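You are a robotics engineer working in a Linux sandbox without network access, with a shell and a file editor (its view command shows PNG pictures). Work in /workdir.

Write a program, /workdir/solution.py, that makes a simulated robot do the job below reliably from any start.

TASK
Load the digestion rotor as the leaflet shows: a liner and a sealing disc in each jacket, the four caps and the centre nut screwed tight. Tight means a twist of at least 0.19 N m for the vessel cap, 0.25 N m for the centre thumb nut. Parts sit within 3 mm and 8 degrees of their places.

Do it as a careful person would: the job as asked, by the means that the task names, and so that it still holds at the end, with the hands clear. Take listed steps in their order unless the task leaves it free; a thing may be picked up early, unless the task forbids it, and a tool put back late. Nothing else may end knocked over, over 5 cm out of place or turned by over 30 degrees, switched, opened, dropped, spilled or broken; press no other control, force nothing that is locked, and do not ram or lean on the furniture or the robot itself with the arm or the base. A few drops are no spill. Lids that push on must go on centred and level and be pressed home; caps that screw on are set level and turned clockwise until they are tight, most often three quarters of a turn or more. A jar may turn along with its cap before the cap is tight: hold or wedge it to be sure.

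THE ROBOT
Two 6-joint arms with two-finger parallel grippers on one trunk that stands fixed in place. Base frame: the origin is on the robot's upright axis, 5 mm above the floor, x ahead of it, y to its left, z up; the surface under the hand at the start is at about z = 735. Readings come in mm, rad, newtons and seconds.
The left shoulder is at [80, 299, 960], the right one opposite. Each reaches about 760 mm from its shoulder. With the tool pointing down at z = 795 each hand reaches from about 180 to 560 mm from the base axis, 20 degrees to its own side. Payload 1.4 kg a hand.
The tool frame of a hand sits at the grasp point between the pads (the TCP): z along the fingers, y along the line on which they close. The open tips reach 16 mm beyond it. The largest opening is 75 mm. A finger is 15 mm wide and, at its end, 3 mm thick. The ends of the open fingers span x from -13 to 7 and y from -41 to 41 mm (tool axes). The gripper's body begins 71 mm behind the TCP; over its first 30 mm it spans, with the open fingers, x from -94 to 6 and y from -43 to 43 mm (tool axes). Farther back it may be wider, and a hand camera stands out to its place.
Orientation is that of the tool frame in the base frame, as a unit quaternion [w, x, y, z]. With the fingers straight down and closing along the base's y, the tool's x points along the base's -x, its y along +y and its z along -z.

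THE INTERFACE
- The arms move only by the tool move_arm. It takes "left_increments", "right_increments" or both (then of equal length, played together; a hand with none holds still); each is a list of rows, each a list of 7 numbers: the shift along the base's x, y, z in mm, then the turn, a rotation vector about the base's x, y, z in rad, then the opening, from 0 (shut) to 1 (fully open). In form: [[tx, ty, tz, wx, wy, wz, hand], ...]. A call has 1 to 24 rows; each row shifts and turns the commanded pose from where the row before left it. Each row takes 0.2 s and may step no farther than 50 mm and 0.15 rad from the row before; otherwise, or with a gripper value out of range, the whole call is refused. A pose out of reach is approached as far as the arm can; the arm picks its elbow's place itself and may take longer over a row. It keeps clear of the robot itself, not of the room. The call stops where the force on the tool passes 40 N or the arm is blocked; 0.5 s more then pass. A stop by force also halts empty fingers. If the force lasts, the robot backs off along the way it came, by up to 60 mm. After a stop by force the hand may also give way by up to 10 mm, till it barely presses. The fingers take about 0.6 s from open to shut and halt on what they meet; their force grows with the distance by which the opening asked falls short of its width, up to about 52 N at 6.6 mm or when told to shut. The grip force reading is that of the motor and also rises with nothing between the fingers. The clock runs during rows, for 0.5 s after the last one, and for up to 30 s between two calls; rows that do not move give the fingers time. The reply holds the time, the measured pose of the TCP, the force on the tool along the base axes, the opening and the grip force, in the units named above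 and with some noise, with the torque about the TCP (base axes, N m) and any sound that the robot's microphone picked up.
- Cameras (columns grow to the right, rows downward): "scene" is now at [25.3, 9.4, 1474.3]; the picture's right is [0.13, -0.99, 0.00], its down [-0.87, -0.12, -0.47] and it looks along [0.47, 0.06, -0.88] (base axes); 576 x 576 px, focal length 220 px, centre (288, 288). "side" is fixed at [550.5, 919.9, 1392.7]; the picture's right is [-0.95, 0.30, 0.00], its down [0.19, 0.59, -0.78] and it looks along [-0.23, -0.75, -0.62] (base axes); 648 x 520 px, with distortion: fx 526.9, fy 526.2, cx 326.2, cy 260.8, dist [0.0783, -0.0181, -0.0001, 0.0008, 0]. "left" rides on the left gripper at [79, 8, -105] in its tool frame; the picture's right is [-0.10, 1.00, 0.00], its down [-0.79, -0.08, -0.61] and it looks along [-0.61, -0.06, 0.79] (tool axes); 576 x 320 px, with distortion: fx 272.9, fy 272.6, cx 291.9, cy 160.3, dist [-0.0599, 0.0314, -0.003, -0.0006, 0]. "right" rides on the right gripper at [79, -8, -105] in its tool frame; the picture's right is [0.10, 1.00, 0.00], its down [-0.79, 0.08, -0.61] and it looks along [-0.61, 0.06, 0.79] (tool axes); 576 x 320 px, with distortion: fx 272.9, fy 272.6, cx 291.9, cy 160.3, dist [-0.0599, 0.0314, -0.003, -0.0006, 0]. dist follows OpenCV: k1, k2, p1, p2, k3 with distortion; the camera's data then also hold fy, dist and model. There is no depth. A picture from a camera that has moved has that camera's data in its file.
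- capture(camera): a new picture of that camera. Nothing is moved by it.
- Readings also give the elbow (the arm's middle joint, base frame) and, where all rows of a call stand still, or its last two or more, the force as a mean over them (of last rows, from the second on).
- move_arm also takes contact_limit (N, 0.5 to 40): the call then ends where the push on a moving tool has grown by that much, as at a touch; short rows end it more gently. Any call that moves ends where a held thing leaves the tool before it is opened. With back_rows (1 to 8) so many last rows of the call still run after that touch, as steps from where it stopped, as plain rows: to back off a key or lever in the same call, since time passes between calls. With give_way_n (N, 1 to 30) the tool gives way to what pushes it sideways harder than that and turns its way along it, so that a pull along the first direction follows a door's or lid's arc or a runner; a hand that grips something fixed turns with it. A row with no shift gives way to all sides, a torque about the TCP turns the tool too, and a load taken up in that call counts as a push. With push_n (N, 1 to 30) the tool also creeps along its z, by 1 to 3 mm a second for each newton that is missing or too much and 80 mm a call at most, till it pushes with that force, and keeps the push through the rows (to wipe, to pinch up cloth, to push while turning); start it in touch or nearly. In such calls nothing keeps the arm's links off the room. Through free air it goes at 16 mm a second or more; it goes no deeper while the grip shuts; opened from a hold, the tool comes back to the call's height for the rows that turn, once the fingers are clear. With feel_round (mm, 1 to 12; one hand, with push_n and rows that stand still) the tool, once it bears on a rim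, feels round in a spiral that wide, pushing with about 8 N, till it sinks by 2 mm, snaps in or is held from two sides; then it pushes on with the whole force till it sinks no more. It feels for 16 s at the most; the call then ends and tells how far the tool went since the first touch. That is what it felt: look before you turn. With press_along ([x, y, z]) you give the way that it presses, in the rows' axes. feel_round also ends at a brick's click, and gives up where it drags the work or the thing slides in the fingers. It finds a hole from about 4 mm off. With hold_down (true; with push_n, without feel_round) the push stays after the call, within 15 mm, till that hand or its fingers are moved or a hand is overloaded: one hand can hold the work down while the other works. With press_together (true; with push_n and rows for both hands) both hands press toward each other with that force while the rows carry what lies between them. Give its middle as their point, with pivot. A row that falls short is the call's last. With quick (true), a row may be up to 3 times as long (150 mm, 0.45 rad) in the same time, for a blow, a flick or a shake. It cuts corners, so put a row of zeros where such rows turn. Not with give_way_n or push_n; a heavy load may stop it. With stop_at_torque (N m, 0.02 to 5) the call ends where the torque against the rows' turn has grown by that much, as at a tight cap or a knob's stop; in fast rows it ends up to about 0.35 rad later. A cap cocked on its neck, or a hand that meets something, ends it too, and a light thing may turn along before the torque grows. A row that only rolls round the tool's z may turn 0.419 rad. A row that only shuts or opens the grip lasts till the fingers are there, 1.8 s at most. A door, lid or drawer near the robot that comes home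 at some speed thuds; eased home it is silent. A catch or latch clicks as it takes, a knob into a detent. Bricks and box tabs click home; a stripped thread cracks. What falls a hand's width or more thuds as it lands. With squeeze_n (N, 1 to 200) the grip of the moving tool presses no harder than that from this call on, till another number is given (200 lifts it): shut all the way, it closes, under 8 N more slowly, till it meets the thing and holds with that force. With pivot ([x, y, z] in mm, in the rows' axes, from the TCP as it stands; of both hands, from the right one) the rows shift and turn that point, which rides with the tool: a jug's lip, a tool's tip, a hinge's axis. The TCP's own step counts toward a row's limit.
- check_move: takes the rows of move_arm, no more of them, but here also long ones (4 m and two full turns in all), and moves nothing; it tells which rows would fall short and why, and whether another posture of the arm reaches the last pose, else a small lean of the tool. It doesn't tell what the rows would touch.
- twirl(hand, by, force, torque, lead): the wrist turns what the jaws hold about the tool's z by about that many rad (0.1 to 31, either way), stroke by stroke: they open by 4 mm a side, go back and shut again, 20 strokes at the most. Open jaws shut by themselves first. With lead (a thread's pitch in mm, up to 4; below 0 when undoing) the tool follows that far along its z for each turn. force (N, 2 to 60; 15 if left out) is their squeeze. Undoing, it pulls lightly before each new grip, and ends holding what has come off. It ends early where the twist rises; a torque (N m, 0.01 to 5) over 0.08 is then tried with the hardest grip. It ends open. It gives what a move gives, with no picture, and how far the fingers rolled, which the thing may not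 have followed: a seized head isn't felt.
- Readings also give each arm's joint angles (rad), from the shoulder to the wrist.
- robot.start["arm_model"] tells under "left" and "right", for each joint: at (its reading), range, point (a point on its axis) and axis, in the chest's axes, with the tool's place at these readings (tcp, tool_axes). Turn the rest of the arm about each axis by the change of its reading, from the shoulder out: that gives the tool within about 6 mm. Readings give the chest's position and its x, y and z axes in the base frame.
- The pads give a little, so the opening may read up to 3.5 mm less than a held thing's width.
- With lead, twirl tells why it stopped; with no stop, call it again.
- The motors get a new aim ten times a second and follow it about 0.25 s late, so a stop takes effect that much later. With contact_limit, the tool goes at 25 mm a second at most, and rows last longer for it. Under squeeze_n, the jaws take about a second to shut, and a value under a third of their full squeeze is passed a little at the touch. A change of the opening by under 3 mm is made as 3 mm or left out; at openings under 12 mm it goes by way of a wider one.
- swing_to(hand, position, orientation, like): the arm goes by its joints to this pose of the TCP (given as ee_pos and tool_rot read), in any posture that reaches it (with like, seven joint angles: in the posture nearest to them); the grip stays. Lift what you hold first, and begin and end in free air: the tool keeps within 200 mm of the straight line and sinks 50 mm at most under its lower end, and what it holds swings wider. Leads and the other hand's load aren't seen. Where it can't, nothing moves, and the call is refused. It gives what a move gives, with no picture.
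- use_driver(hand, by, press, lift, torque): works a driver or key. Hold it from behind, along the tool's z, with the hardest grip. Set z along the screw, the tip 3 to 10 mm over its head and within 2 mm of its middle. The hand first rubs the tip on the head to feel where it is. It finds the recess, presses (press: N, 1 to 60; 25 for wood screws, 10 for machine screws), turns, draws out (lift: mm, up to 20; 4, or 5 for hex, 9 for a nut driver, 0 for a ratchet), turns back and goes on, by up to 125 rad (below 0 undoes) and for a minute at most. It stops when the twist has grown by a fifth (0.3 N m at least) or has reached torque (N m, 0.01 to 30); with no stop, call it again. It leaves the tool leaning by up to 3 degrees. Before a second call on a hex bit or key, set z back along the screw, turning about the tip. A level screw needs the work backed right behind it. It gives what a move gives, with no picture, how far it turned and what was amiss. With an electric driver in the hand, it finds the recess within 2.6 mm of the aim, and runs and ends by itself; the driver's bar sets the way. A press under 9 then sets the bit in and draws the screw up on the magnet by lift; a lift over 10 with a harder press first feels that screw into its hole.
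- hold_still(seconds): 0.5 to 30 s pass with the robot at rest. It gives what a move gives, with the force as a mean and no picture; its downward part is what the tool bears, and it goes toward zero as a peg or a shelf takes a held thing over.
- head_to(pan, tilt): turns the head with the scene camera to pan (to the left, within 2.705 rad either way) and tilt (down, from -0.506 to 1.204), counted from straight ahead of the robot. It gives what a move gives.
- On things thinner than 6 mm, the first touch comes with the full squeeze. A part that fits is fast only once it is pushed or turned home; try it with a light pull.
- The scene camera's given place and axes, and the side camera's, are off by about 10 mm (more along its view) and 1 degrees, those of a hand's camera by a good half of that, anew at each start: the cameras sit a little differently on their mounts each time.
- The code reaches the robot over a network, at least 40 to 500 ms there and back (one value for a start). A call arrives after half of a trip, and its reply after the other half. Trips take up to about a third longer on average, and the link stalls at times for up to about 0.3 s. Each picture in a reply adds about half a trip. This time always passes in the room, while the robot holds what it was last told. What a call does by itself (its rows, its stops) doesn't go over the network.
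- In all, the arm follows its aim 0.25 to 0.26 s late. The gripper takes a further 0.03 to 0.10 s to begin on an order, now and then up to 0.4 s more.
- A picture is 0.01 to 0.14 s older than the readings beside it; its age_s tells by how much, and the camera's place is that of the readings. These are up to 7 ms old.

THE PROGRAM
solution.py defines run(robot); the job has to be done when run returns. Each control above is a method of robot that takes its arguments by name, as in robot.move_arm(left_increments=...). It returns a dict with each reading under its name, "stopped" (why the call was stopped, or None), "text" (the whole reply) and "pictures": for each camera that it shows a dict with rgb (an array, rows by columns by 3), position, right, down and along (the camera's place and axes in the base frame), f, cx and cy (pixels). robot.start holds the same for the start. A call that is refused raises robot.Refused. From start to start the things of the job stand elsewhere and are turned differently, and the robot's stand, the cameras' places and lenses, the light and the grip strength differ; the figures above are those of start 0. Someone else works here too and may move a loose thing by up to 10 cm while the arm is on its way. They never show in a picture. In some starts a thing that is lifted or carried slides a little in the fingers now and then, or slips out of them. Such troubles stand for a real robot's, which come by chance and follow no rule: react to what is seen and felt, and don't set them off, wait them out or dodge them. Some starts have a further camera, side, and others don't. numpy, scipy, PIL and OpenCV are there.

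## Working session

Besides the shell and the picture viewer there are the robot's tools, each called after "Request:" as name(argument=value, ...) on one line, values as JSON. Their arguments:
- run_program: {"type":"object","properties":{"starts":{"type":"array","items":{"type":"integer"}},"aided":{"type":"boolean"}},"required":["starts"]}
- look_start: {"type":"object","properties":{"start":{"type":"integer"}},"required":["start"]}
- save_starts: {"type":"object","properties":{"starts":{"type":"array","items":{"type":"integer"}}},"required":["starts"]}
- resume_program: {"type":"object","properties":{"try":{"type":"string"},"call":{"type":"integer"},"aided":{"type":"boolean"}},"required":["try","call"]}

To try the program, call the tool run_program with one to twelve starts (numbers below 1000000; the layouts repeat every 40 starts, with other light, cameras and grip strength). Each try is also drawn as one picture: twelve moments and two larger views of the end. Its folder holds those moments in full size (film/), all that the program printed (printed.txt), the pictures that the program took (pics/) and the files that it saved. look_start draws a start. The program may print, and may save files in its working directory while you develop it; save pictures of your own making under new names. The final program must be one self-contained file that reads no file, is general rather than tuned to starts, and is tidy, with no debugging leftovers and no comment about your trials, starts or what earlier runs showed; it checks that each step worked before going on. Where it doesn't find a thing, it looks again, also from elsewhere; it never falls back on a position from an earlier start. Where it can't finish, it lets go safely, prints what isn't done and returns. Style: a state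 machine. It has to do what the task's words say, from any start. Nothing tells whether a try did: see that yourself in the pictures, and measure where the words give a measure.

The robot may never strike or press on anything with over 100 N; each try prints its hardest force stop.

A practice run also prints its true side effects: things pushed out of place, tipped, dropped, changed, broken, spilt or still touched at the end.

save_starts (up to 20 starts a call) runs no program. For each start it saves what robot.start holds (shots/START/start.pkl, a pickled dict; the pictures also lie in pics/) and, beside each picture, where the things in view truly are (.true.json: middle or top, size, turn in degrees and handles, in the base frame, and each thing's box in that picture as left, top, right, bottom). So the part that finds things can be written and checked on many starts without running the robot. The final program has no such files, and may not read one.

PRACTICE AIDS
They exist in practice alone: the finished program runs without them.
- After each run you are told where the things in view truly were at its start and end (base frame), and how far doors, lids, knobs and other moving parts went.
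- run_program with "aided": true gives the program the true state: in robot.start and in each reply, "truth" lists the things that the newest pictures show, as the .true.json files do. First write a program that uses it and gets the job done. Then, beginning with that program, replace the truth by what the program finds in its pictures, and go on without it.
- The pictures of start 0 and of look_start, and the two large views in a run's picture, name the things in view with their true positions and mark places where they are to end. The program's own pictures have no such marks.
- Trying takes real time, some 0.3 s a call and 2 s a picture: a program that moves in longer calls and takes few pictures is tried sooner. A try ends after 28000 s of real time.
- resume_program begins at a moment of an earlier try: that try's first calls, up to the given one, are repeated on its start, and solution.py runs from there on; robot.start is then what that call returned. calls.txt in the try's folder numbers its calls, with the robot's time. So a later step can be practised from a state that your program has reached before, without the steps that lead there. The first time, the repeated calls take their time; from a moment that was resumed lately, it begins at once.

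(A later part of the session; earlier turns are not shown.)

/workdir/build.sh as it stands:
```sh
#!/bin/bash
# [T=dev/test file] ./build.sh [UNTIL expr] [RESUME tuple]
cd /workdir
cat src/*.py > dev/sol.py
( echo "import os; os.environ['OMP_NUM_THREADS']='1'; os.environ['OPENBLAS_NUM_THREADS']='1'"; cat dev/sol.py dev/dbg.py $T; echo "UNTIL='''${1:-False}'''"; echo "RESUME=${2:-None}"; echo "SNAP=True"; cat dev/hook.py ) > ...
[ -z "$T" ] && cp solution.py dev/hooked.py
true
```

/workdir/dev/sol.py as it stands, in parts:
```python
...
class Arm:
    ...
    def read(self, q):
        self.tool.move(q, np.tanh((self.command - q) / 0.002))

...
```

```bash
cd /workdir && cat src/50_world.py
```

```text
# ---------------------------------------------------------------- finding and tracking things

def read_angles(side, reply):
    """Joint readings, sharpened with the finer reading of the TCP's place."""
    joints, sign = reply[side + '_joint angles'], 1 if side == 'left' else -1
    q = np.array([-sign * joints[0], joints[1], joints[3], joints[4], sign * (joints[5] - PI / 2), sign * joints[6]])
    shifts = jacobian(q)[:3]
    error = reply[side + '_ee_pos'] - ARM_BASE[side] - forward(q)[0]
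    return q + shifts.T @ np.linalg.solve(shifts @ shifts.T + EYE * 170.0 ** 2, error)


def workspace(step):
    """Points of the bench, in its frame, on which a part may stand."""
    spots = grid(np.arange(110, 860, step), np.arange(-860, 900, step), [0])
    return spots[np.hypot(spots[:, 0] - ARM_BASE['left'][0], abs(spots[:, 1]) - ARM_BASE['left'][1]) < 810]


def window(middle, reach, step):
    steps = np.arange(-(reach // step), reach // step + 1) * step
    return middle + grid(steps, steps, [0])


def extent(kind, cosine):
    """How far a part reaches from its middle in a direction that has this cosine with its axis."""
    sine = math.sqrt(max(0.0, 1 - cosine ** 2))
    return max((z - kind.height / 2) * cosine + solid.radius * sine for solid in kind.solids for z in (solid.bottom, solid.top))


def leaning_pose(kind, angle, direction, height=0.0):
    """Foot and axes of a part that leans so with its lowest point at the height, from the spot under its middle."""
    R = rz(direction) @ ry(angle)
    return up(height + extent(kind, -R[2, 2])) - R[:, 2] * kind.height / 2, R


def resting_pose(kind, R):
    """The pose that a part settles in when it is let go with these axes."""
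    angle = min((0, kind.lying, PI), key=lambda angle: abs(angle - lean(R)))
    return leaning_pose(kind, angle, bearing(R[:, 2 if angle == kind.lying else 0]))


def end_for_end(kind, p, R):
    return p + R[:, 2] * kind.height, R @ rx(PI)


def trial_poses(kind, stance):
    """The poses to try for a part that stands upright, has fallen over, or is propped up by something else."""
    directions = np.arange(24) * PI / 12
    if stance == STANDING:
        choices = []
    elif kind is SHIELD:
        choices = [(0, 0, 120), *grid(np.arange(1, 4) * 0.35, directions[::2], (5, 120))]
    elif stance == FALLEN:
        choices = [(PI, 0, 0), (PI, PI / 6, 0), *grid([kind.lying], directions, [0])]
    else:
        choices = grid(np.arange(1, 8) * PI / 8, directions[::2], [4])
    return [leaning_pose(kind, *choice) for choice in [(0, 0, 10 * (stance == PROPPED)), *choices]]


STANDING, FALLEN, PROPPED = range(3)
Fit = namedtuple('Fit', 'support count means cov')


class World:
    """Where everything is, as far as the pictures have shown."""
    SOCKET_RIMS = np.vstack([np.vstack([circle(20.6, 32, 6), circle(23.8, 32, 6) @ rz(PI / 6)]) + socket
                             for socket in SOCKETS])

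    def __init__(self, start):
        self.belief = belief = Belief()
        self.bench = Frame(belief, None, up(738), EYE, [0, 0, 10, 0, 0, 0])
        self.head = Frame(belief, None, np.zeros(3), EYE, np.zeros(6))
        self.tools = {side: Tool(belief, side, read_angles(side, start)) for side in SIDES}
        self.cameras = {'scene': Frame(belief, self.head, np.zeros(3), EYE, [10, 10, 16, .02, .02, .02])}
        for side, tool in self.tools.items():
            (p, R), (eye, axes) = forward(tool.q), picture_pose(start['pictures'][side])
            self.cameras[side] = Frame(belief, tool, (eye - ARM_BASE[side] - p) @ R, R.T @ axes, [7, 6, 8, .012, .012, .012])
        self.rotor = Thing(belief, ROTOR)
        self.parts = []
        self.mounts_known = set()
        self.clutter = None
        self.bench_edges = None
        self.spots = workspace(2.7)     # where a part may be
        self.falls = {}                 # for the name of a kind, where a part of it may last have fallen
        self.dismissed = []             # kinds and places of finds that a closer look did not bear out

    def located(self):
        return [thing for thing in [self.rotor] + self.parts if thing.parent]

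    def loose(self, kind):
        return [part for part in self.parts if part.parent is self.bench and part.kind is kind]

    def missing(self):
        """The kinds of which not all parts are located."""
        return [kind for kind in (SHIELD, JACKET, CAP, DISC, LINER, NUT)
                if sum(part.kind is kind for part in self.located()) < kind.count]

    def spare(self, kind):
        """A part of this kind that is not located."""
        for part in self.parts:
            if part.kind is kind and not part.parent:
                return part
        self.parts.append(Thing(self.belief, kind))
        return self.parts[-1]

    def view(self, name, picture):
        if name == 'scene':
            self.head.p, self.head.R = picture_pose(picture)
        return View(picture, self.cameras[name], list(self.tools.values()), self.bench.p[2])

    def observe(self, name, picture):
        """Confirm and sharpen the places of the things in a picture, and forget those that are gone."""
        view, rotor, tool = self.view(name, picture), self.rotor, self.tools.get(name)
        if tool and tool.gap > 30 and all(part.parent is not tool for part in self.parts):
            self.fit_fingers(view)
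        if rotor.parent is None or self.in_view(view, rotor) and self.confirm(view, rotor) is False:
            self.find_rotor(view)
        if tool and rotor.seen_in is view and not rotor.flats_known and all(part.parent is not rotor for part in self.parts):
            self.find_socket_flats(view)
        for part in sorted(self.parts, key=lambda part: norm(part.centre() - view.eye)):
            if part.parent in (self.bench, rotor, view.camera.parent) and self.in_view(view, part):
                there = self.confirm(view, part)
                if part.parent is self.bench and (there is False and self.gone(view, part) or self.absurd(part)):
                    part.parent = part.seen_in = None
        return view

    def find_bench(self, view):
        """Find the bench top's four edges. Where the robot hides it, it may go on a little."""
        xs, ys, middle = np.arange(60, 1100, 4), np.arange(-960, 961, 4), self.rotor.p if self.rotor.parent else [520, 0, 0]
        cells = grid(xs, ys, [0]).reshape(len(xs), len(ys), 3)
        pixels = view.project(cells + self.bench.p)
        colours = view.sample(cv2.GaussianBlur(view.rgb, (0, 0), 1.2), pixels) + 6
        light, blueness = np.log(colours[..., 1]), np.log(colours[..., 2] / colours[..., 0])
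        visible = ndimage.binary_erosion(view.sample(view.hidden, pixels, 1.0) < 0.5, iterations=4)
        plain = (abs(light - 4.75) < 0.35) & (abs(blueness - 0.2) < 0.1) & (ndimage.morphological_gradient(light, 5) < 0.13)
        plain = ndimage.binary_opening(plain, iterations=3)[visible]

        def plain_shares(angle):
            """The share of plain bench top in each strip, for strips across and along a direction."""
            strips = np.clip(np.rint((cells[visible] - middle) @ rz(angle) / 4).astype(int) + 250, 0, 500).T
            bands = abs(strips[1] - 250) < 110, abs(strips[0] - 265) < 60
            return np.array([(np.bincount(strip[band], plain[band], 501) + 2) / (np.bincount(strip[band], None, 501) + 4)
                             for strip, band in zip(strips, bands)])

        angle = max(np.arange(-25, 26) * PI / 180, key=lambda angle: np.square(np.diff(plain_shares(angle))).sum())
        bare = plain_shares(angle) < [[0.2], [0.07]]
        bare[0, 210:291], bare[1, 125:376], bare[:, [0, -1]] = False, False, True
        self.bench_edges = middle, rz(angle), -4 * bare[:, 250::-1].argmax(1) - 6, 4 * bare[:, 250:].argmax(1) + 6
        hidden = view.sample(view.hidden, view.project(self.spots + self.bench.p), 1.0) > 0.5
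        self.spots = self.spots[self.from_edge(self.spots) > np.where(hidden, -100, -10)]

    def from_edge(self, points):
        middle, axes, low, high = self.bench_edges
        local = ((points - middle) @ axes)[:, :2]
        return np.minimum(local - low, high - local).min(1)

    def plainly_shown(self, view, points):
        """Whether the view would show a part at each of these points."""
        pixels = view.project(points[:, None] + circle(15, 0, 6))
        return (view.sample(view.mask_of(self.located(), 1), pixels, 1.0) < 0.5).all(1) & self.near_enough(view, points)

    def near_enough(self, view, points):
        return (view.mm_per_pixel(points) < 1.7) | (view.camera.parent is self.head)

    def in_view(self, view, thing):
        offset = thing.centre() - view.eye
        return (view.camera.parent is self.head or norm(offset) < 480) and offset @ view.axes[:, 2] > 0.45 * norm(offset)

    def showing(self, view, part):
        """How much of a part's colour the view shows at its place, and how much of that place is visible."""
        body, (p, R) = part.kind.body, part.pose()
        points = np.vstack([circle(0.7 * body.radius, z, 8) for z in np.linspace(body.bottom, body.top, 5)]) @ R.T + p
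        nearer = [thing for thing in self.located()
                  if thing is not part and norm(thing.centre() - view.eye) < norm(part.centre() - view.eye)]
        return view.shows(body.colour, points, view.mask_of(nearer, 2))

    def gone(self, view, part):
        filled, visible = self.showing(view, part)
        return visible > 0.5 and filled < 0.2

    def dismissals(self, kind, place):
        return sum(other is kind and apart(spot, place) < 25 for other, spot in self.dismissed)

    def absurd(self, part):
        """Whether a part would be sunk into the bench or into another of its kind."""
        others = [other.centre() for other in self.located() if other is not part and other.kind is part.kind]
        return part.centre()[2] < self.bench.p[2] or any(norm(other - part.centre()) < part.kind.radius for other in others)

    def doubt(self, view, thing):
        """Uncertainty in mm of a thing's place across the line of sight."""
        relative, centre = thing.motions() - view.camera.motions(), thing.centre()
        shift = relative[:3] + np.cross(relative[3:].T, centre).T
        across = np.cross(shift.T, unit(centre - view.eye)).T
        return math.sqrt(np.trace(across @ self.belief.cov @ across.T))

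    def ends_match(self, view, disc):
        """From 1 if the view shows red where it should in the middle of a sealing disc, to 0 if the disc is turned over."""
        p, R = disc.pose()
        points = np.vstack([circle(5, z, 6) for z in (0, DISC.height)]) @ R.T + p
        pixels, red = view.project(points), cast(self.located(), view.eye, unit(points - view.eye))[1] == RED
        clear = 1 - view.sample(view.covered if disc.parent is view.camera.parent else view.hidden, pixels, 1.0)
        return float(ramp(np.mean(abs(view.sample(view.likeness[RED], pixels) - red) * clear), 0.6, 0.25))

    def fit(self, view, frame, shift=None, reaches=(6, 4, 2.5, 2)):
        """Fit a thing or the fingers to a view, beginning with a shift. Leaves the belief as it was."""
        belief = self.belief
        prior, change, cov, outline = belief.means(), np.zeros(len(belief.cov)), belief.cov, None
        if shift is not None:
            middle, (p, R) = up((frame.kind.body.bottom + frame.kind.body.top) / 2), frame.pose()
            mark = Outline(view, frame, np.array([middle, middle]), None, None, None)
            mark.found, mark.normals, mark.trust = view.project(p + R @ middle + shift), np.eye(2), np.ones(2)
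            for _ in range(2):
                change, _ = mark.correct(prior, change, math.inf)
        for count, reach in enumerate(reaches):
            if count % 2 == 0:
                outline = Outline.of_fingers(view, frame) if isinstance(frame, Tool) else \
                    Outline.of_thing(view, frame, self.located())
            if len(outline.points) < 16:
                break
            outline.search(reach)
            for tolerance in (reach, 0.55 * reach):
                change, cov = outline.correct(prior, change, tolerance)
        support = outline.support() if len(outline.points) >= 16 else 0.0
        support *= self.ends_match(view, frame) if isinstance(frame, Thing) and frame.kind is DISC else 1
        fitted = Fit(support, len(outline.points), belief.means(), cov)
        self.adopt(view, prior, belief.cov)
        return fitted

    def adopt(self, view, means, cov):
        self.belief.cov = cov
        self.belief.set_means(means, np.zeros(len(cov)))
        view.eye, view.axes = view.camera.pose()

    def accept(self, view, thing, fitted):
        self.adopt(view, fitted.means, fitted.cov)
        thing.support, thing.seen_in = fitted.support, view
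        close = view.camera.parent is not self.head and fitted.count > 30
        if thing.upright():
            thing.certain |= fitted.support > (0.68 if close else 0.9)
        else:
            likely = thing.kind.name in self.falls or self.showing(view, thing)[1] > 0.9
            thing.certain |= close and likely and fitted.support > 0.74

    def fit_fingers(self, view):
        """Learn how the camera sits on its hand from where it shows the fingers."""
        camera, tool = view.camera, view.camera.parent
        if tool.side not in self.mounts_known:
            outline = Outline.of_fingers(view, tool)
            placed, _, normals = Outline.trace(view, tool, outline.points, outline.tangents)
            dark = ramp(view.rgb.max(2), 105, 65)
            for step, margin in ((2.5, 7), (0.7, 3)):
                shifts = step * grid(*[np.arange(-8, 9)] * 3)
                pixels = view.project(placed - (shifts @ tool.pose()[1].T)[:, None])
                inward = margin * normals * outline.darker[:, None]
                scores = (view.sample(dark, pixels + inward) - view.sample(dark, pixels - inward)).mean(1)
                camera.p = camera.p + shifts[np.argmax(scores - (norm(shifts) / 200) ** 2)]
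                view.eye, view.axes = camera.pose()
        fitted = self.fit(view, tool, reaches=(3, 2) if tool.side in self.mounts_known else (8, 6, 4, 3, 2))
        if fitted.support > 0.6:
            self.adopt(view, fitted.means, fitted.cov)
            self.mounts_known.add(tool.side)
        view.mask_robot()

    def rotor_scores(self, view, spots, yaws):
        """How much it looks as if the rotor, with what it carries, stood on each spot at each yaw."""
        spots = (spots + self.bench.p)[:, None]
        plate, visible = view.shows(WHITE, spots + circle(82, 16, 24), view.hidden)
        plate = plate - view.shows(WHITE, spots + circle(100, 10, 24), view.hidden)[0]
        marks = [(NAVY, self.SOCKET_RIMS)]
        for kind in (JACKET, CAP):
            cores = [part.p + circle(10, z, 4) for part in self.parts if part.parent is self.rotor and part.kind is kind
                     for z in (0.4 * kind.height, 0.8 * kind.height)]
            marks += [(kind.body.colour, np.vstack(cores))] if cores else []
        scores = [plate + np.mean([view.shows(colour, spots + points @ rz(yaw).T, view.hidden)[0]
                                   for colour, points in marks], 0) for yaw in yaws]
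        return np.array(scores).T / 2 * ramp(visible, 0.1, 0.4)[:, None]

    def best_rotor_pose(self, view, spots, yaws):
        scores = self.rotor_scores(view, spots, yaws)
        spot, yaw = np.unravel_index(scores.argmax(), scores.shape)
        return scores.max(), spots[spot], yaws[yaw]

    def rough_shift(self, view, thing, outline):
        """Where a thing seems to be if its place is too unsure for its edges to be found at once."""
        doubt, scale = self.doubt(view, thing), view.mm_per_pixel(thing.centre())
        if thing.parent is not self.bench or doubt < 1.5 * scale:
            return None
        step = max(1.5 * scale, doubt / 7)
        shifts = window(np.zeros(3), min(3.5 * doubt + 4, 80), step)
        if thing is self.rotor and doubt > 5:
            scores = self.rotor_scores(view, thing.p + shifts, [bearing(thing.R[:, 0])])[:, 0]
        else:
            scores = outline.scan(shifts, step / scale)
        return shifts[np.argmax(scores - 0.01 * (norm(shifts) / doubt) ** 2)]

    def confirm(self, view, thing):
        """Look for a thing at or near its place. True if it is there, False if not, None if the place is hidden."""
        outline = Outline.of_thing(view, thing, self.located())
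        if len(outline.points) < 20:
            return None
        if thing.parent is view.camera.parent:
            drift, pivot = np.array([.5, .06, .5, .003, .012, .003]), GRIP_POINT
        else:
            drift, pivot = np.array([.3, .3, 0, 0, 0, .004]) * (thing.parent is self.bench), None
        cov, fits = self.belief.cov, []
        for scale in (1, 20):
            self.belief.cov = cov.copy()
            thing.loosen(scale * drift, pivot)
            fits.append(self.fit(view, thing, self.rough_shift(view, thing, outline),
                                 (6, 4, 2.5, 2) if scale == 1 else (12, 9, 6, 4, 2.5, 2)))
            if fits[0].support > 0.75 or not drift.any():
                break
        self.belief.cov = cov
        best = fits[-1] if fits[-1].support > max(0.6, fits[0].support + 0.12) else fits[0]
        if best.support > 0.5:
            self.accept(view, thing, best)
        return best.support > 0.5

    def try_poses(self, view, thing, parent, poses, sigma, needed, pivot=None):
        """Fit a thing from several poses, the likeliest first, and keep the best if it has the needed support."""
        belief = self.belief
        former, means, cov = thing.parent, belief.means(), belief.cov

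        def fit_from(p, R):
            belief.cov = cov.copy()
            thing.put(parent, p, R, sigma, pivot)
            return self.fit(view, thing, reaches=(9, 6, 4, 3, 2.5, 2)[2 * (view.camera.parent is self.head):])

        def merit(fitted):
            return fitted.support * min(1, fitted.count / 22)

        fits = [fit_from(*pose) for pose in poses]
        best = fits[np.argmax([merit(fitted) - 0.008 * rank for rank, fitted in enumerate(fits)])]
        p, R = best.means[belief.members.index(thing)]
        if parent is self.bench and lean(R) > 0.7 and merit(best) > 0.4:
            slid = [(p + slide * thing.kind.height * R[:, 2], R) for slide in (-0.07, 0.07)]
            best = max([best] + [fit_from(*pose) for pose in slid + [end_for_end(thing.kind, *pose) for pose in slid]], key=merit)
        if merit(best) < needed:
            thing.parent = former
            self.adopt(view, means, cov)
            return False
        self.accept(view, thing, best)
        return True

    def find_rotor(self, view):
        rotor = self.rotor
        yaw = bearing(rotor.R[:, 0]) if rotor.parent else 0.0
        spots = window(rotor.p, 150, 7) if rotor.parent else workspace(8)
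        spots = spots[np.argsort(-self.rotor_scores(view, spots, [yaw])[:, 0])[:40]]
        _, spot, yaw = self.best_rotor_pose(view, spots, yaw + np.arange(-18, 18) * PI / 36)
        score, spot, yaw = self.best_rotor_pose(view, window(spot, 8, 2), yaw + np.arange(-3, 4) * PI / 120)
        if rotor.parent:
            turned = wrap(yaw - bearing(rotor.R[:, 0]), PI / 2)
            nearest = bearing(rotor.R[:, 0]) + turned
            trials = [([nearest], 0.58), ([nearest - PI / 2 * np.sign(turned)], 0.75)]
        else:
            trials = [([yaw, yaw + PI / 2], 0.5)]
        for yaws, needed in trials if score > 0.25 else []:
            if self.try_poses(view, rotor, self.bench, [(spot, rz(yaw)) for yaw in yaws], [30, 30, 0, 0, 0, .2], needed):
                break

    def find_socket_flats(self, view):
        """The sockets' places repeat with each quarter turn of the rotor, their flats do not."""
        rotor, scores = self.rotor, []
        for _ in range(2):
            rotor.R = rotor.R @ rz(PI / 2)
            outline = Outline.of_thing(view, rotor, self.located())
            rims = (outline.colours == NAVY).any(1)
            outline.search(3)
            scores.append(np.sum((outline.trust * np.exp(-0.5 * (outline.misses() / 0.7) ** 2))[rims]) / (rims.sum() + 30))
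        if scores[0] > scores[1]:
            rotor.R = rotor.R @ rz(PI / 2)
        rotor.flats_known = abs(scores[0] - scores[1]) > 0.12

    def find_missing(self, view):
        for stance in (STANDING, FALLEN, PROPPED) if view else ():
            for kind in self.missing():
                wanted = stance != (FALLEN if kind is SHIELD else STANDING if kind.name in self.falls else PROPPED)
                while wanted and kind in self.missing() and self.find_part(view, kind, stance):
                    pass

    def find_part(self, view, kind, stance):
        """Search the view for one more part of a kind."""
        body, from_head, propped = kind.body, view.camera.parent is self.head, stance == PROPPED
        alike = {BLUE: (BLUE, NAVY), RED_RIMMED: (RED,)}.get(body.colour, (body.colour,))
        mask = view.mask_of([other for other in self.located()
                             if not propped or any(solid.colour in alike for solid in other.kind.solids)], 1)
        level = (body.bottom + body.top) / 2 if stance == STANDING else min(17, kind.height / 2)
        middles = self.spots + self.bench.p + up(level)
        near = self.near_enough(view, middles)
        spots = self.spots[near][view.shows(body.colour, middles[near, None] + circle(0.8 * body.radius, 0, 5), mask)[0] > 0.3]
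        taken = [(other.centre(), other.kind.radius + kind.radius - 8) for other in self.located()
                 if other.parent is self.bench and not propped]
        taken += [(place, 20) for _, place in self.dismissed if self.dismissals(kind, place) >= (1 if from_head else 3)]
        for place, radius in taken:
            spots = spots[norm(spots[:, :2] - place[:2]) > radius]
        spots, poses = spots[::len(spots) // 6000 + 1], trial_poses(kind, stance)
        sights = spots + self.bench.p + up(level) - view.eye
        slants = propped * sights / sights[:, 2:] * [1, 1, 0]
        feet = [spots + foot + slants * (foot[2] + R[2, 2] * kind.height / 2 - level) for foot, R in poses]
        scores = np.array([view.match(kind, self.bench.p + places, R[:, 2], mask) for places, (_, R) in zip(feet, poses)]).T
        sigma = [20, 20, 20, .3, .3, .3] if propped else [20, 20, .2, .003, .003, .3]
        remote = norm((spots - self.falls.get(kind.name, spots))[:, :2]) / 800
        for _ in range(8):
            if not scores.size or scores.max() < 0.25:
                break
            likeliest = np.argmax(np.where(scores.max(1) < 0.25, -math.inf, scores.max(1) - remote))
            here = np.flatnonzero(norm(spots - spots[likeliest]) < kind.radius + 15)
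            local = scores[here]
            ranked = [0] + [k for k in np.argsort(-local.max(0))[:5 + 5 * propped] if k and local[:, k].max() > local.max() - 0.15]
            guesses = [(feet[k][here[local[:, k].argmax()]], poses[k][1]) for k in ranked]
            part = self.spare(kind)
            part.flats_known = part.certain = False
            needed = 0.68 + 0.08 * propped + 0.3 * max(0.0, 0.6 - local.max())
            if self.try_poses(view, part, self.bench, guesses, sigma, needed) and not self.absurd(part):
                part.certain &= stance == STANDING
                return True
            scores[here], part.parent = 0, None
        return False

    def find_ends(self, view, part):
        """Turn a loose part end for end if a close view bears out more of its outline so. True if it is turned."""
        belief, pose, fits = self.belief, part.mean(), []
        cov, lying = belief.cov, part.lying()
        for (p, R), step in itertools.product((pose, end_for_end(part.kind, *pose)), (-1, 0, 1)):
            part.p, part.R = (p + 0.06 * step * part.kind.height * R[:, 2], R) if lying else (p, R @ rz(step * PI / 9))
            belief.cov = cov.copy()
            part.loosen([3, 3, 0, 0, 0, .05], part.centre() - self.bench.p)
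            fits.append(self.fit(view, part))
        (part.p, part.R), belief.cov = pose, cov
        par = 0.75 if lying else 0.35
        best = np.argmax([fitted.count * (fitted.support - par) - 2 * (rank > 2) for rank, fitted in enumerate(fits)])
        if best > 2:
            self.accept(view, part, fits[best])
        return best > 2

    def find_held(self, view, part):
        """Find a part in the fingers, where it may have slid or swung. False if it is not seen where it should be."""
        if part.seen_in is view or len(Outline.of_thing(view, part, self.located()).points) < 22:
            return True
        down = -part.parent.pose()[1][2]
        poses = [(GRIP_POINT + ry(angle) @ (part.p - GRIP_POINT) + slide * down, ry(angle) @ part.R)
                 for angle in sorted(np.arange(-4, 5) * 0.2, key=abs) for slide in (0, 8)]
        return self.try_poses(view, part, part.parent, poses, [6, .4, 6, .02, .15, .02], 0.6, GRIP_POINT)

    def find_seated(self, view, part, base, foot, R):
        """Find a part in its seat or caught above it."""
        heights = np.arange(0, part.kind.entry - part.kind.seat + 8, 5)
        return self.try_poses(view, part, base, [(foot + up(height), R) for height in heights], [.7, .7, 4, .06, .06, .05], 0.55)

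    def find_flats(self, view, jacket):
        """Find how a jacket's six-sided foot is turned about its axis, if the view shows its lower edge."""
        R, scores, angles = jacket.R, [], np.arange(30) * PI / 90
        for angle in angles:
            jacket.R = R @ rz(angle)
            outline = Outline.of_thing(view, jacket, self.located())
            if np.sum(outline.points[:, 2] < 1) < 8:
                break
            outline.search(2)
            scores.append(np.mean((outline.trust * np.exp(-0.5 * (outline.misses() / 0.7) ** 2))[outline.points[:, 2] < 19]))
        jacket.R = R
        if len(scores) == len(angles) and max(scores) > 0.3:
            jacket.R = R @ rz(angles[np.argmax(ndimage.gaussian_filter1d(scores, 1.5, mode='wrap'))])
            jacket.flats_known = True
```

```bash
cd /workdir && ./build.sh && cp dev/sol.py solution.py && python -c "import ast;ast.parse(open('solution.py').read())" && cat src/60_plan.py
```

```text
# ---------------------------------------------------------------- keeping clear

class Clutter:
    """Whatever else stands on the bench, as far as a view from the head shows it."""
    STEP, CORNER, SHAPE = 8.0, np.array([60.0, -960.0, 0.0]), (120, 240, 44)

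    def __init__(self, world, view):
        self.bench = world.bench
        smooth = cv2.GaussianBlur(view.rgb, (0, 0), 1.0) + 6
        light, warmth = smooth[..., 1], np.log(smooth[..., 0] / smooth[..., 2])
        known = view.mask_of(world.located(), 10)
        other = ((light < 78) | (light > 172) | (abs(warmth + 0.19) > 0.17)) & (known < 0.5)
        floor = (light > 150) & (warmth < 0.04)
        heights = np.arange(self.SHAPE[2]) * self.STEP
        cells = self.CORNER + self.bench.p + self.STEP * grid(*map(np.arange, self.SHAPE[:2]), [0])
        standing = np.flatnonzero(view.sample(other.astype(np.float32), view.project(cells)) > 0.5)
        pixels = view.project(cells[standing, None] + heights[:, None] * up(1))
        filled = np.where(heights < 100, view.sample(other.astype(np.float32), pixels, 1.0),
                          view.sample((other & ~floor).astype(np.float32), pixels, 1.0)) > 0.5
        solid = np.zeros((len(cells), len(heights)), bool)
        solid[standing] = (np.cumsum(~filled, 1) <= heights / 60) & filled
        solid = ndimage.binary_opening(solid.reshape(self.SHAPE), np.ones((2, 2, 1)))
        self.field = self.STEP * (ndimage.distance_transform_edt(~solid) - ndimage.distance_transform_edt(solid))

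    def distances(self, points):
        cells = np.clip(np.rint((points - self.bench.p - self.CORNER) / self.STEP), 0, np.array(self.SHAPE) - 1)
        return self.field[tuple(cells.astype(int).T)]


class Obstacles:
    """The things as upright columns, with the bench, the robot's chest plate and the clutter."""

    def __init__(self, world, without=(), more=()):
        self.bench_z, self.clutter = world.bench.p[2], world.clutter
        columns = [*BODY_COLUMNS, *more]
        for thing in world.located():
            if thing in without or isinstance(thing.parent, Tool):
                continue
            (p, R), kind = thing.pose(), thing.kind
            if kind in (ROTOR, SHIELD):
                columns += [(*(p + R @ solid.at)[:2], solid.radius, p[2] + solid.top) for solid in kind.solids]
            else:
                shares = (0.5,) if abs(R[2, 2]) > 0.98 else (0.2, 0.5, 0.8)
                columns += [(*(p + R[:, 2] * kind.height * share)[:2], kind.radius, top_of(thing)[2]) for share in shares]
        self.columns = np.array(columns, float)

    def clearance(self, points):
        """Distance from the nearest of the points to the nearest thing, up to 60 mm."""
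        low, high = points.min(0), points.max(0)
        x, y, radius, top = self.columns.T
        near = (np.hypot(x - np.clip(x, low[0], high[0]), y - np.clip(y, low[1], high[1])) < radius + 60) & (top + 60 > low[2])
        if not near.any():
            return 60.0
        points = points[points[:, 2] < top[near].max() + 60]
        beside = np.hypot(points[:, :1] - x[near], points[:, 1:2] - y[near]) - radius[near]
        above = points[:, 2:] - top[near]
        return min(60.0, np.where((beside > 0) & (above > 0), np.hypot(beside, above), np.maximum(beside, above)).min())

    def room(self, points):
        """Distances to the things, the chest plate, the bench and the clutter."""
        return np.array([self.clearance(points), (abs(points) - CHEST_PLATE[1]).max(1).min(),
                         points[:, 2].min() - self.bench_z, self.clutter.distances(points).min() if self.clutter else 60.0])


def carried_points(part):
    """Points on a held part, in the tool frame."""
    rims = [circle(solid.radius, z, 24 if solid.radius > 40 else 10) for solid in part.kind.solids
            for z in np.linspace(solid.bottom, solid.top, 2 + int((solid.top - solid.bottom) / 15))]
    rims += [circle(radius, 0, 16) for radius in np.arange(12, part.kind.radius - 15, 16)]
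    return np.vstack(rims) @ part.R.T + part.p


def between(a, b, shift, turn):
    """Joint angles from a to b, without a, in steps that move the TCP no more than this."""
    poses = [forward(q) for q in np.linspace(a, b, 7)]
    pace = max(max(norm(p1 - p0) / shift, norm(rotv(R1 @ R0.T)) / turn) for (p0, R0), (p1, R1) in zip(poses, poses[1:]))
    count = max(1, math.ceil(max(6 * pace, abs(b - a).max() / (2 * turn))))
    return list(np.linspace(a, b, count + 1)[1:])


def route(tool, goal, shape, obstacles):
    """Corners, in joint angles, of a way to the goal that keeps the hand and its load clear."""
    start, margin = tool.q, np.array([30.0, 30.0, 30.0, 20.0])

    def place(q):
        p, R = tool.pose_at(q)
        return shape @ R.T + p

    def raised(q, height):
        p, R = tool.pose_at(q)
        rise = max(0.0, obstacles.bench_z + height - p[2])
        straight = tool.solve(p + up(rise), R)
        if joint_margin(straight) > 0.05 and abs(straight - q).max() < 0.8:
            return straight
        return q - np.eye(6)[1] * rise / max(300.0, apart(p, ARM_BASE[tool.side]))

    ends = [(place(q), obstacles.room(place(q))) for q in (start, goal)]

    def shortfall(corners, enough):
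        worst = 0.0
        for a, b in zip([start] + corners, corners):
            for q in between(a, b, 14, 0.12):
                points = place(q)
                needed = np.min([margin] + [room - 3 + 0.15 * norm(points[0] - end[0]) for end, room in ends], 0)
                worst = max(worst, ((needed - obstacles.room(points)) * [1, 1, 1, 0.4]).max())
                if worst >= enough:
                    return worst
        return worst

    ways = [[goal]] + [[raised(start, height), raised(goal, height), goal] for height in range(110, 400, 35)]
    chance = np.random.default_rng(0)
    for height in np.tile([180, 240, 300], 8):
        a, b = raised(start, height), raised(goal, height)
        detour = (a + b) / 2 + [0, -0.2, 0.2, 0, 0, 0] + chance.normal(0, 0.2, 6)
        ways.append([a, np.clip(detour, JOINT_LOW + 0.1, JOINT_HIGH - 0.1), b, goal])
    best, least = None, math.inf
    for corners in ways:
        lacking = shortfall(corners, least)
        if lacking < least:
            best, least = corners, lacking
        if least < 3:
            break
    return best


# ---------------------------------------------------------------- choosing grasps

YAW_STEP = PI / 24
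YAWS = np.arange(48) * YAW_STEP
TILTS = np.r_[-0.6, -0.4, -0.2, np.arange(12) * 0.1]
HOVER = 42.0
DRAG_GAP, DRAG_COST = 3.0, 25.0
SLACKS, SLACK_COST = (0, -0.1, 0.1, -0.2, 0.2), 25.0    # a part let go this far off its resting lean settles by itself
SIGHT_LINE = np.linspace([79, 0, -105], [12, 0, 5], 10)

# The hand, tilt and yaw to take a part by, and its seat or else a spot on the bench.
# laying: the tool's yaw and tilt at that spot, if the part cannot be stood upright there.
# dragging: the tool's pose from the part's top, if the part is not lifted but drawn there.
# bank: how far the tool is turned about the axis of a lying part to take it.
Plan = namedtuple('Plan', 'cost part side tilt yaw seat spot laying dragging bank', defaults=(None,) * 8 + (0.0,))
NO_PLAN = Plan(math.inf)


def cheapest(plans):
    return min(plans, key=lambda plan: plan.cost, default=NO_PLAN)


def pick_gap(kind):
    return kind.width + 20


def release_gap(kind):
    return kind.width + 10


def low_view(kind):
    """The cost of each tilt at which the hand's camera hardly sees the held part's foot and its seat."""
    return lack(0.5 if kind.height > 50 else 0.65, TILTS[:, None], 0.12)


def grip_place(part):
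    """The point of a part that is to come between the fingertips."""
    (p, R), kind = part.pose(), part.kind
    return p + R[:, 2] * (kind.grip if R[2, 2] > -0.7 else max(kind.body.bottom + 0.5, kind.height / 2))


def lack(value, wanted, scale):
    return (np.maximum(0, wanted - value) / scale) ** 2


def posture_cost(tool, p, R, shape, obstacles, rise):
    """How awkward it is to come straight down by the rise to this pose; infinite if it cannot be done."""
    q = tool.solve(p, R)
    if joint_margin(q) < 0.03:
        return math.inf
    margin = min(joint_margin(q), joint_margin(tool.solve(p + up(rise), R)))
    if margin < 0.03:
        return math.inf
    points = shape @ R.T + p
    things, plate, bench, clutter = obstacles.room(points)
    least = min(things, points[shape[:, 2] < -30, 2].min() - obstacles.bench_z)
    if least < 2.5 or plate < -4 or bench < -1:
        return math.inf
    blind = (obstacles.room(SIGHT_LINE @ R.T + p)[:2] < 6) @ [2, 12]
    return lack(least, 16, 5) + lack(plate, 16, 5) + min(12, lack(clutter, 16, 8)) + blind + \
        lack(margin, 0.25, 0.12) + lack(q[2], 1.0, 0.35) + 0.5 * q[4] ** 4 + 0.15 * q[5] ** 2 + 10 * tool.trouble_at(q)


def posture_costs(world, place, gap, obstacles, rise, tilts=TILTS, yaws=YAWS, bank=0.0, ahead=0.0):
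    """The cost of having a place, or a point so far ahead of it, between the fingertips, by hand, tilt and yaw."""
    costs, shape = np.full((2, len(tilts), len(yaws)), math.inf), hand_points(gap)
    for s, t, y in np.ndindex(costs.shape):
        point = place + ahead * rz(yaws[y])[:, 0]
        offset = point - ARM_BASE[SIDES[s]]
        if norm(offset[:2]) < 560 + 290 * math.hypot(tilts[t], bank) and abs(wrap(yaws[y] - bearing(offset))) < 2.6:
            R = tool_axes(yaws[y], tilts[t], bank)
            costs[s, t, y] = posture_cost(world.tools[SIDES[s]], point - R @ GRIP_POINT, R, shape, obstacles, rise)
    return costs


def best_pair(taking, putting, turn=None):
    """Cheapest hand, tilt and yaw to take a part by; turn is what it must be turned by, up to sixths of a turn."""
    if turn is None:
        later = putting.min(2, keepdims=True)
    else:
        first, sixth = math.floor(turn / YAW_STEP), len(YAWS) // 6
        putting = np.maximum(putting, np.roll(putting, -1, 2))
        later = np.min([np.roll(putting, -first - sixth * k, 2) for k in range(6)], 0)
    total = taking + later + 4 * (TILTS[:, None] - 0.4) ** 2
    s, t, y = np.unravel_index(total.argmin(), total.shape)
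    return total.min(), SIDES[s], TILTS[t], YAWS[y]


def free_spots(world, part, count):
    """A few places of the bench, well apart and best first, where the part may be set down."""
    spots = grid(np.arange(250, 620, 15), np.arange(-480, 481, 15), [world.bench.p[2]])
    spots = spots[world.from_edge(spots) > 55 + part.kind.radius]
    x, y, radius, _ = Obstacles(world, [part]).columns.T
    space = np.minimum((np.hypot(spots[:, :1] - x, spots[:, 1:2] - y) - radius).min(1), world.clutter.distances(spots))
    space = space - part.kind.radius
    remote = np.hypot(spots[:, 0] - 350, spots[:, 1]) + 4 * np.maximum(0, 310 - spots[:, 0])
    merit = np.where(space > 25, np.minimum(space, 70) - 0.1 * remote, -math.inf)
    chosen = []
    while len(chosen) < count and merit.max() > -math.inf:
        chosen.append(spots[merit.argmax()])
        merit[norm(spots - chosen[-1]) < 90] = -math.inf
    return chosen


def bench_costs(world, part, point, *angles):
    return posture_costs(world, point, pick_gap(part.kind), Obstacles(world, [part]), HOVER, *angles)


def plan_relay(world, part, taking, putting):
    """How to set a part down where it can be taken again for one of its seats."""
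    plans = []
    for spot in free_spots(world, part, 5):
        relay = bench_costs(world, part, spot + up(part.kind.grip))
        cost, side, tilt, yaw = best_pair(taking, relay)
        onward = min(best_pair(relay, put)[0] for put in putting)
        plans.append(Plan(cost + onward + 4, part, side, tilt, yaw, spot=spot))
    return cheapest(plans)


def plan_righting(world, part, handicap, laid):
    """How to stand a fallen part up, or else how to lay it so that this can be done next; it has been laid so often."""
    kind, R, step = part.kind, part.pose()[1], PI / 32
    tilts, yaws, inverted = np.arange(-11, 14) * step, YAWS[::2], R[2, 2] < -0.7
    first_yaws = yaws if inverted else bearing(R[:, 2]) + np.array([0, PI])
    banks = np.zeros(1) if inverted else np.arange(-4, 5) * 0.12
    taking = np.array([bench_costs(world, part, grip_place(part), tilts, first_yaws, bank) + 25 * bank ** 2 for bank in banks])
    banks, taking, plans = banks[taking.argmin(0)], taking.min(0) + handicap, []
    lowering = lean(R) - (PI / 2 if inverted else kind.lying)

    def after(costs, turn):
        """The costs of letting go when the tool has been tilted on by about this much, by the tilt that it began with."""
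        costs = np.pad(costs, ((0, 0), (1, 1), (0, 0)), constant_values=math.inf)
        return np.min([costs.take(np.arange(len(tilts)) + 1 + round((turn + slack) / step), 1, mode='clip') +
                       SLACK_COST * abs(slack) for slack in SLACKS], 0)

    for spot in free_spots(world, part, 5):
        # The sense is 1 where the part's top points ahead of the hand, and -1 where it points back.
        standing = bench_costs(world, part, spot + up(kind.grip), tilts, yaws).min(2, keepdims=True)
        flat = {sense: bench_costs(world, part, spot + up(kind.radius), tilts, yaws, 0, sense * (kind.grip - kind.height / 2))
                for sense in (1, -1)}
        again = {sense: (flat[sense] + after(standing, sense * kind.lying)).min((0, 1)) for sense in flat}
        detour = 4 + laid * (3 + 2 * (apart(spot, part.centre()) < 60))
        for way, sense in enumerate(flat):
            raising = after(standing, sense * lean(R))
            laying = after(flat[sense], sense * lowering) + np.minimum(again[sense], np.roll(again[-sense], len(yaws) // 2))
            for s, t, y in np.argwhere(taking < math.inf):
                if inverted or y == way:
                    plan = Plan(taking[s, t, y], part, SIDES[s], tilts[t], first_yaws[y], None, spot, bank=banks[s, t, y])
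                    plans += [plan._replace(cost=plan.cost + raising[s, t, 0]),
                              plan._replace(cost=plan.cost + laying[s, t].min() + detour,
                                            laying=(yaws[laying[s, t].argmin()], tilts[t] + sense * lowering))]
    return cheapest(plans)


def top_of(part):
    return part.centre() + up(extent(part.kind, part.pose()[1][2, 2]))


def plan_dragging(world, part, handicap=0):
    """How to draw a part that the fingers cannot get round to a better spot, with the shut fingertips on its top."""
    obstacles, shape, top = Obstacles(world, [part]), hand_points(DRAG_GAP), top_of(part)
    fingers, best = shape[shape[:, 2] > -30], NO_PLAN

    def awkwardness(spot, side):
        track = np.linspace(top, spot, 4)[1:] * [1, 1, 0] + world.bench.p
        space = min(*obstacles.room(track)[[0, 1, 3]], world.from_edge(track)[-1]) - part.kind.radius
        return apart(spot, ARM_BASE[side] + [300, 0, 0]) + lack(space, 25, 3)

    for side, tool in world.tools.items():
        spots = sorted(((awkwardness(spot, side), spot) for spot in top + circle(60, 0, 16)), key=lambda pair: pair[0])[:3]
        for skew, tilt, roll in grid((-0.5, -0.2, 0, 0.2, 0.5), np.arange(-14, 28) * 0.05, np.arange(-12, 13) * 0.16):
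            R = tool_axes(bearing(top - ARM_BASE[side]) + skew, tilt) @ rz(roll)
            heights = fingers @ R[2]
            tip = fingers[heights < heights.min() + 2].mean(0)
            if tip[2] < 10 or posture_cost(tool, top - R @ tip, R, shape, obstacles, 25) >= best.cost:
                continue
            for effort, spot in spots:
                for share in (0.5, 0.25, 0):    # a part drawn by its far side does not tip over
                    offset = unit(top - spot) * share * part.kind.solids[-1].radius - R @ tip
                    first, last = (posture_cost(tool, point + offset, R, shape, obstacles, 25) for point in (top, spot))
                    cost = first + 0.3 * last + abs(tilt) + 30 * (0.5 - share) + 0.1 * (effort - spots[0][0])
                    if cost < best.cost:
                        best = Plan(cost, part, side, tilt, tool_yaw(R), spot=spot, dragging=(offset, R))
    return best._replace(cost=best.cost + DRAG_COST + handicap)


def longest_run(flags):
    """First index and length of the longest run of true flags round a circle."""
    best, length = (0, 0), 0
    for index, flag in enumerate(np.tile(flags, 2)):
        length = length + 1 if flag else 0
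        if length > best[1]:
            best = (index - length + 1, length)
    return best


def best_stroke(costs, side):
    """The hand, the tilt and the range of yaws with which to turn something about the vertical."""
    choices = []
    for limit in (7, 15, 40):
        for s, t in np.ndindex(costs.shape[:2]):
            first, count = longest_run(costs[s, t] < limit)
            if count > 2:
                cost = 60 / (count - 1) + 0.4 * np.roll(costs[s, t], -first)[:count].mean() + 0.5 * (SIDES[s] != side) + limit
                choices.append((cost, SIDES[s], TILTS[t], first * YAW_STEP, (first + count - 1) * YAW_STEP))
    if not choices:
        raise Stopped('there is no room to turn the hand')
    return min(choices)[1:]


def viewing_angles(world, sides, target, skew, axis):
    """A hand and its joint angles to look at a point from a safe distance, askew to an axis or else to the arm's line."""
    obstacles, sight, shape = Obstacles(world), np.array([-0.36, 0.0, 0.93]), hand_points(FULL_GAP)
    choices = grid(range(len(sides)), np.arange(-4, 5) * 0.4, np.arange(-5, 4) * 0.2 + 0.1, (270, 320, 380))
    lines = np.array([bearing(target - ARM_BASE[side]) for side in sides])[choices[:, 0].astype(int)]
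    errors = choices - [0, 0, 0.3, 270]
    errors[:, 1] -= skew if axis is None else wrap(bearing(axis) + skew - lines, PI)
    choices[:, 1] += lines
    for index, yaw, tilt, distance in choices[np.argsort(abs(errors) @ [0.7, 1, 1.5, 0.006])]:
        side, R = sides[int(index)], tool_axes(yaw, tilt)
        p = target - R @ (distance * sight + world.cameras[side].p)
        q, line = world.tools[side].solve(p, R), target - np.linspace(110, distance, 8)[:, None] * (R @ sight)
        if joint_margin(q) > 0.08 and world.tools[side].trouble_at(q) < 0.2 and \
                (obstacles.room(shape @ R.T + p) > [45, 45, 120, 30]).all() and (obstacles.room(line)[:2] > [0, 35]).all():
            return side, q
    return None, None
```

Request:
run_program(starts=[157,158,159,200])

```text
start 157: the program ran to its end; ended at 1742 s after 933 calls; force stops 0; side effects: none; picture: runs/042_start157/film.png
truly, at the start (base frame, mm): pressure jacket middle [314.0, 115.0, 775.0], turned -109.0 degrees; sample liner middle [567.0, 393.0, 771.0], turned 113.0 degrees; sealing disc middle [253.0, -192.0, 744.0], turned -106.0 degrees; pressure jacket middle [288.0, 21.0, 775.0], turned 59.0 degrees; sample liner middle [363.0, 206.0, 771.0], turned -142.0 degrees; sealing disc middle [238.0, 201.0, 744.0], turned 177.0 degrees; pressure jacket middle [241.0, 104.0, 775.0], turned -161.0 degrees; sample liner middle [602.0, 256.0, 771.0], turned -83.0 degrees; sealing disc middle [276.0, -116.0, 744.0], turned -68.0 degrees; pressure jacket middle [363.0, 272.0, 775.0], turned -120.0 degrees; sample liner middle [288.0, 259.0, 771.0], turned -148.0 degrees; sealing disc middle [197.0, -190.0, 744.0], turned 63.0 degrees; rotor shield middle [403.0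, -249.0, 747.0], turned 3.0 degrees; vessel cap middle [393.0, -388.0, 754.0], turned 0.0 degrees; vessel cap middle [261.0, -504.0, 754.0], turned -59.0 degrees; vessel cap middle [560.0, -223.0, 754.0], turned 91.0 degrees
truly, at the end (base frame, mm): pressure jacket middle [392.0, -7.0, 791.0], turned -99.0 degrees; sample liner middle [392.0, -7.0, 805.0], turned 62.0 degrees; sealing disc middle [392.0, -6.0, 841.0], turned 54.0 degrees; pressure jacket middle [469.0, -16.0, 791.0], turned 82.0 degrees; sample liner middle [383.0, -85.0, 805.0], turned 155.0 degrees; sealing disc middle [383.0, -85.0, 841.0], turned 135.0 degrees; pressure jacket middle [461.0, -93.0, 791.0], turned 81.0 degrees; sample liner middle [461.0, -93.0, 805.0], turned 179.0 degrees; sealing disc middle [469.0, -16.0, 841.0], turned -108.0 degrees; pressure jacket middle [383.0, -84.0, 791.0], turned 141.0 degrees; sample liner middle [470.0, -16.0, 805.0], turned -95.0 degrees; sealing disc middle [461.0, -93.0, 841.0], turned -8.0 degrees; rotor shield middle [426.0, -51.0, 871.0], turned -13.0 degrees; vessel cap middle [383.0, -84.0, 839.0], turned 58.0 degrees; vessel cap middle [392.0, -7.0, 839.0], turned 106.0 degrees; vessel cap middle [461.0, -93.0, 839.0], turned 77.0 degrees
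A move did not go through: stopped in row 5 (right hand): the held thing left the tool; the commanded pose is now the measured one
A move did not go through: stopped in row 5 (right hand): the held thing left the tool; the commanded pose is now the measured one
The rotor is loaded; the caps and the nut are tight.

start 158: the program ran to its end; ended at 1514 s after 822 calls; force stops 0; side effects: none; picture: runs/042_start158/film.png
truly, at the start (base frame, mm): pressure jacket middle [610.0, 620.0, 774.0], turned -35.0 degrees; sample liner middle [645.0, 418.0, 770.0], turned 8.0 degrees; sealing disc middle [637.0, 519.0, 743.0], turned -151.0 degrees; pressure jacket middle [413.0, 397.0, 774.0], turned 1.0 degrees; sample liner middle [354.0, 370.0, 770.0], turned -151.0 degrees; sealing disc middle [344.0, 469.0, 743.0], turned -176.0 degrees; pressure jacket middle [403.0, 464.0, 774.0], turned 101.0 degrees; sample liner middle [379.0, 733.0, 770.0], turned -61.0 degrees; sealing disc middle [365.0, 285.0, 743.0], turned 74.0 degrees; pressure jacket middle [331.0, 632.0, 774.0], turned 84.0 degrees; sample liner middle [404.0, 573.0, 770.0], turned 146.0 degrees; sealing disc middle [384.0, 0.0, 743.0], turned 57.0 degrees; rotor shield middle [560.0, 5.0, 746.0], turned -94.0 degrees; vessel cap middle [605.0, -149.0, 753.0], turned 100.0 degrees; vessel cap middle [402.0, -115.0, 753.0], turned 49.0 degrees; vessel cap middle [737.0, -185.0, 753.0], turned -161.0 degrees
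truly, at the end (base frame, mm): pressure jacket middle [496.0, 212.0, 790.0], turned -22.0 degrees; sample liner middle [496.0, 212.0, 804.0], turned 17.0 degrees; sealing disc middle [497.0, 212.0, 840.0], turned -165.0 degrees; pressure jacket middle [558.0, 303.0, 790.0], turned 39.0 degrees; sample liner middle [481.0, 289.0, 804.0], turned 163.0 degrees; sealing disc middle [558.0, 303.0, 840.0], turned 178.0 degrees; pressure jacket middle [482.0, 289.0, 790.0], turned -21.0 degrees; sample liner middle [572.0, 226.0, 804.0], turned -139.0 degrees; sealing disc middle [572.0, 226.0, 840.0], turned 64.0 degrees; pressure jacket middle [572.0, 226.0, 790.0], turned 38.0 degrees; sample liner middle [559.0, 303.0, 804.0], turned 133.0 degrees; sealing disc middle [481.0, 288.0, 840.0], turned 65.0 degrees; rotor shield middle [528.0, 258.0, 871.0], turned -49.0 degrees; vessel cap middle [558.0, 303.0, 838.0], turned 179.0 degrees; vessel cap middle [572.0, 226.0, 838.0], turned 91.0 degrees; vessel cap middle [496.0, 212.0, 838.0], turned -72.0 degrees
The rotor is loaded; the caps and the nut are tight.

start 159: the program ran to its end; ended at 1414 s after 783 calls; force stops 0; side effects: none; picture: runs/042_start159/film.png
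truly, at the start (base frame, mm): pressure jacket middle [469.0, 231.0, 789.0], turned -119.0 degrees; sample liner middle [480.0, 137.0, 785.0], turned 77.0 degrees; sealing disc middle [452.0, 41.0, 758.0], turned -2.0 degrees; pressure jacket middle [633.0, 9.0, 789.0], turned 159.0 degrees; sample liner middle [399.0, 235.0, 785.0], turned 35.0 degrees; sealing disc middle [285.0, 212.0, 758.0], turned -33.0 degrees; pressure jacket middle [343.0, 121.0, 789.0], turned -93.0 degrees; sample liner middle [513.0, 332.0, 785.0], turned -100.0 degrees; sealing disc middle [612.0, -51.0, 758.0], turned -167.0 degrees; pressure jacket middle [632.0, 95.0, 789.0], turned -171.0 degrees; sample liner middle [624.0, -133.0, 785.0], turned 171.0 degrees; sealing disc middle [291.0, -9.0, 758.0], turned 34.0 degrees; rotor shield middle [503.0, -362.0, 761.0], turned -1.0 degrees; vessel cap middle [358.0, -251.0, 768.0], turned -154.0 degrees; vessel cap middle [491.0, -501.0, 768.0], turned 2.0 degrees; vessel cap middle [313.0, -334.0, 768.0], turned 27.0 degrees
truly, at the end (base frame, mm): pressure jacket middle [422.0, -74.0, 805.0], turned -164.0 degrees; sample liner middle [483.0, -166.0, 819.0], turned 119.0 degrees; sealing disc middle [422.0, -74.0, 855.0], turned -18.0 degrees; pressure jacket middle [499.0, -90.0, 805.0], turned 77.0 degrees; sample liner middle [499.0, -90.0, 819.0], turned -18.0 degrees; sealing disc middle [499.0, -89.0, 855.0], turned -69.0 degrees; pressure jacket middle [407.0, -150.0, 805.0], turned -104.0 degrees; sample liner middle [423.0, -74.0, 819.0], turned -154.0 degrees; sealing disc middle [483.0, -166.0, 855.0], turned -112.0 degrees; pressure jacket middle [483.0, -166.0, 805.0], turned 76.0 degrees; sample liner middle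 [406.0, -150.0, 819.0], turned 152.0 degrees; sealing disc middle [406.0, -150.0, 855.0], turned 3.0 degrees; rotor shield middle [453.0, -119.0, 885.0], turned -9.0 degrees; vessel cap middle [483.0, -166.0, 853.0], turned 180.0 degrees; vessel cap middle [499.0, -90.0, 853.0], turned 52.0 degrees; vessel cap middle [422.0, -74.0, 853.0], turned 107.0 degrees
The rotor is loaded; the caps and the nut are tight.

start 200: the program ran to its end; ended at 1307 s after 760 calls; force stops 0; side effects: none; picture: runs/042_start200/film.png
truly, at the start (base frame, mm): pressure jacket middle [410.0, 337.0, 774.0], turned -40.0 degrees; sample liner middle [451.0, 263.0, 770.0], turned -116.0 degrees; sealing disc middle [207.0, -15.0, 743.0], turned 150.0 degrees; pressure jacket middle [598.0, 395.0, 774.0], turned 15.0 degrees; sample liner middle [316.0, 394.0, 770.0], turned -119.0 degrees; sealing disc middle [370.0, 199.0, 743.0], turned 57.0 degrees; pressure jacket middle [445.0, 482.0, 774.0], turned 100.0 degrees; sample liner middle [371.0, 492.0, 770.0], turned -125.0 degrees; sealing disc middle [605.0, 32.0, 743.0], turned 71.0 degrees; pressure jacket middle [678.0, 99.0, 774.0], turned -111.0 degrees; sample liner middle [255.0, 209.0, 770.0], turned 98.0 degrees; sealing disc middle [298.0, 8.0, 743.0], turned -138.0 degrees; rotor shield middle [426.0, -161.0, 746.0], turned -88.0 degrees; vessel cap middle [255.0, -85.0, 753.0], turned -103.0 degrees; vessel cap middle [465.0, -337.0, 753.0], turned 78.0 degrees; vessel cap middle [584.0, -360.0, 753.0], turned -101.0 degrees
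truly, at the end (base frame, mm): pressure jacket middle [400.0, 110.0, 790.0], turned -97.0 degrees; sample liner middle [400.0, 110.0, 804.0], turned -155.0 degrees; sealing disc middle [477.0, 103.0, 840.0], turned -165.0 degrees; pressure jacket middle [393.0, 32.0, 790.0], turned 83.0 degrees; sample liner middle [478.0, 103.0, 804.0], turned -132.0 degrees; sealing disc middle [394.0, 33.0, 840.0], turned 54.0 degrees; pressure jacket middle [471.0, 25.0, 790.0], turned 23.0 degrees; sample liner middle [471.0, 25.0, 804.0], turned 134.0 degrees; sealing disc middle [471.0, 25.0, 840.0], turned 95.0 degrees; pressure jacket middle [478.0, 103.0, 790.0], turned 144.0 degrees; sample liner middle [394.0, 32.0, 804.0], turned 64.0 degrees; sealing disc middle [399.0, 110.0, 840.0], turned -124.0 degrees; rotor shield middle [435.0, 67.0, 871.0], turned -43.0 degrees; vessel cap middle [400.0, 110.0, 839.0], turned -56.0 degrees; vessel cap middle [478.0, 103.0, 839.0], turned 144.0 degrees; vessel cap middle [393.0, 32.0, 838.0], turned -50.0 degrees
A move did not go through: there is nothing between the fingers
The rotor is loaded; the caps and the nut are tight.
```

```bash
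cd /workdir && ls runs/042_start157 runs/042_start157/film | head -40; ls runs/042_start157/pics | wc -l; cat runs/042_start157/printed.txt; du -sh runs; df -h . | tail -1
```

```text
runs/042_start157:
calls.txt
film
film.png
pics
printed.txt
solution.py

runs/042_start157/film:
00_0s.png
01_88s.png
02_168s.png
03_347s.png
04_520s.png
05_705s.png
06_852s.png
07_1132s.png
08_1316s.png
09_1411s.png
10_1530s.png
11_1742s.png
536
A move did not go through: stopped in row 5 (right hand): the held thing left the tool; the commanded pose is now the measured one
A move did not go through: stopped in row 5 (right hand): the held thing left the tool; the commanded pose is now the measured one
The rotor is loaded; the caps and the nut are tight.
12G	runs
/dev/vda        252G   14G   68G  17% /
```

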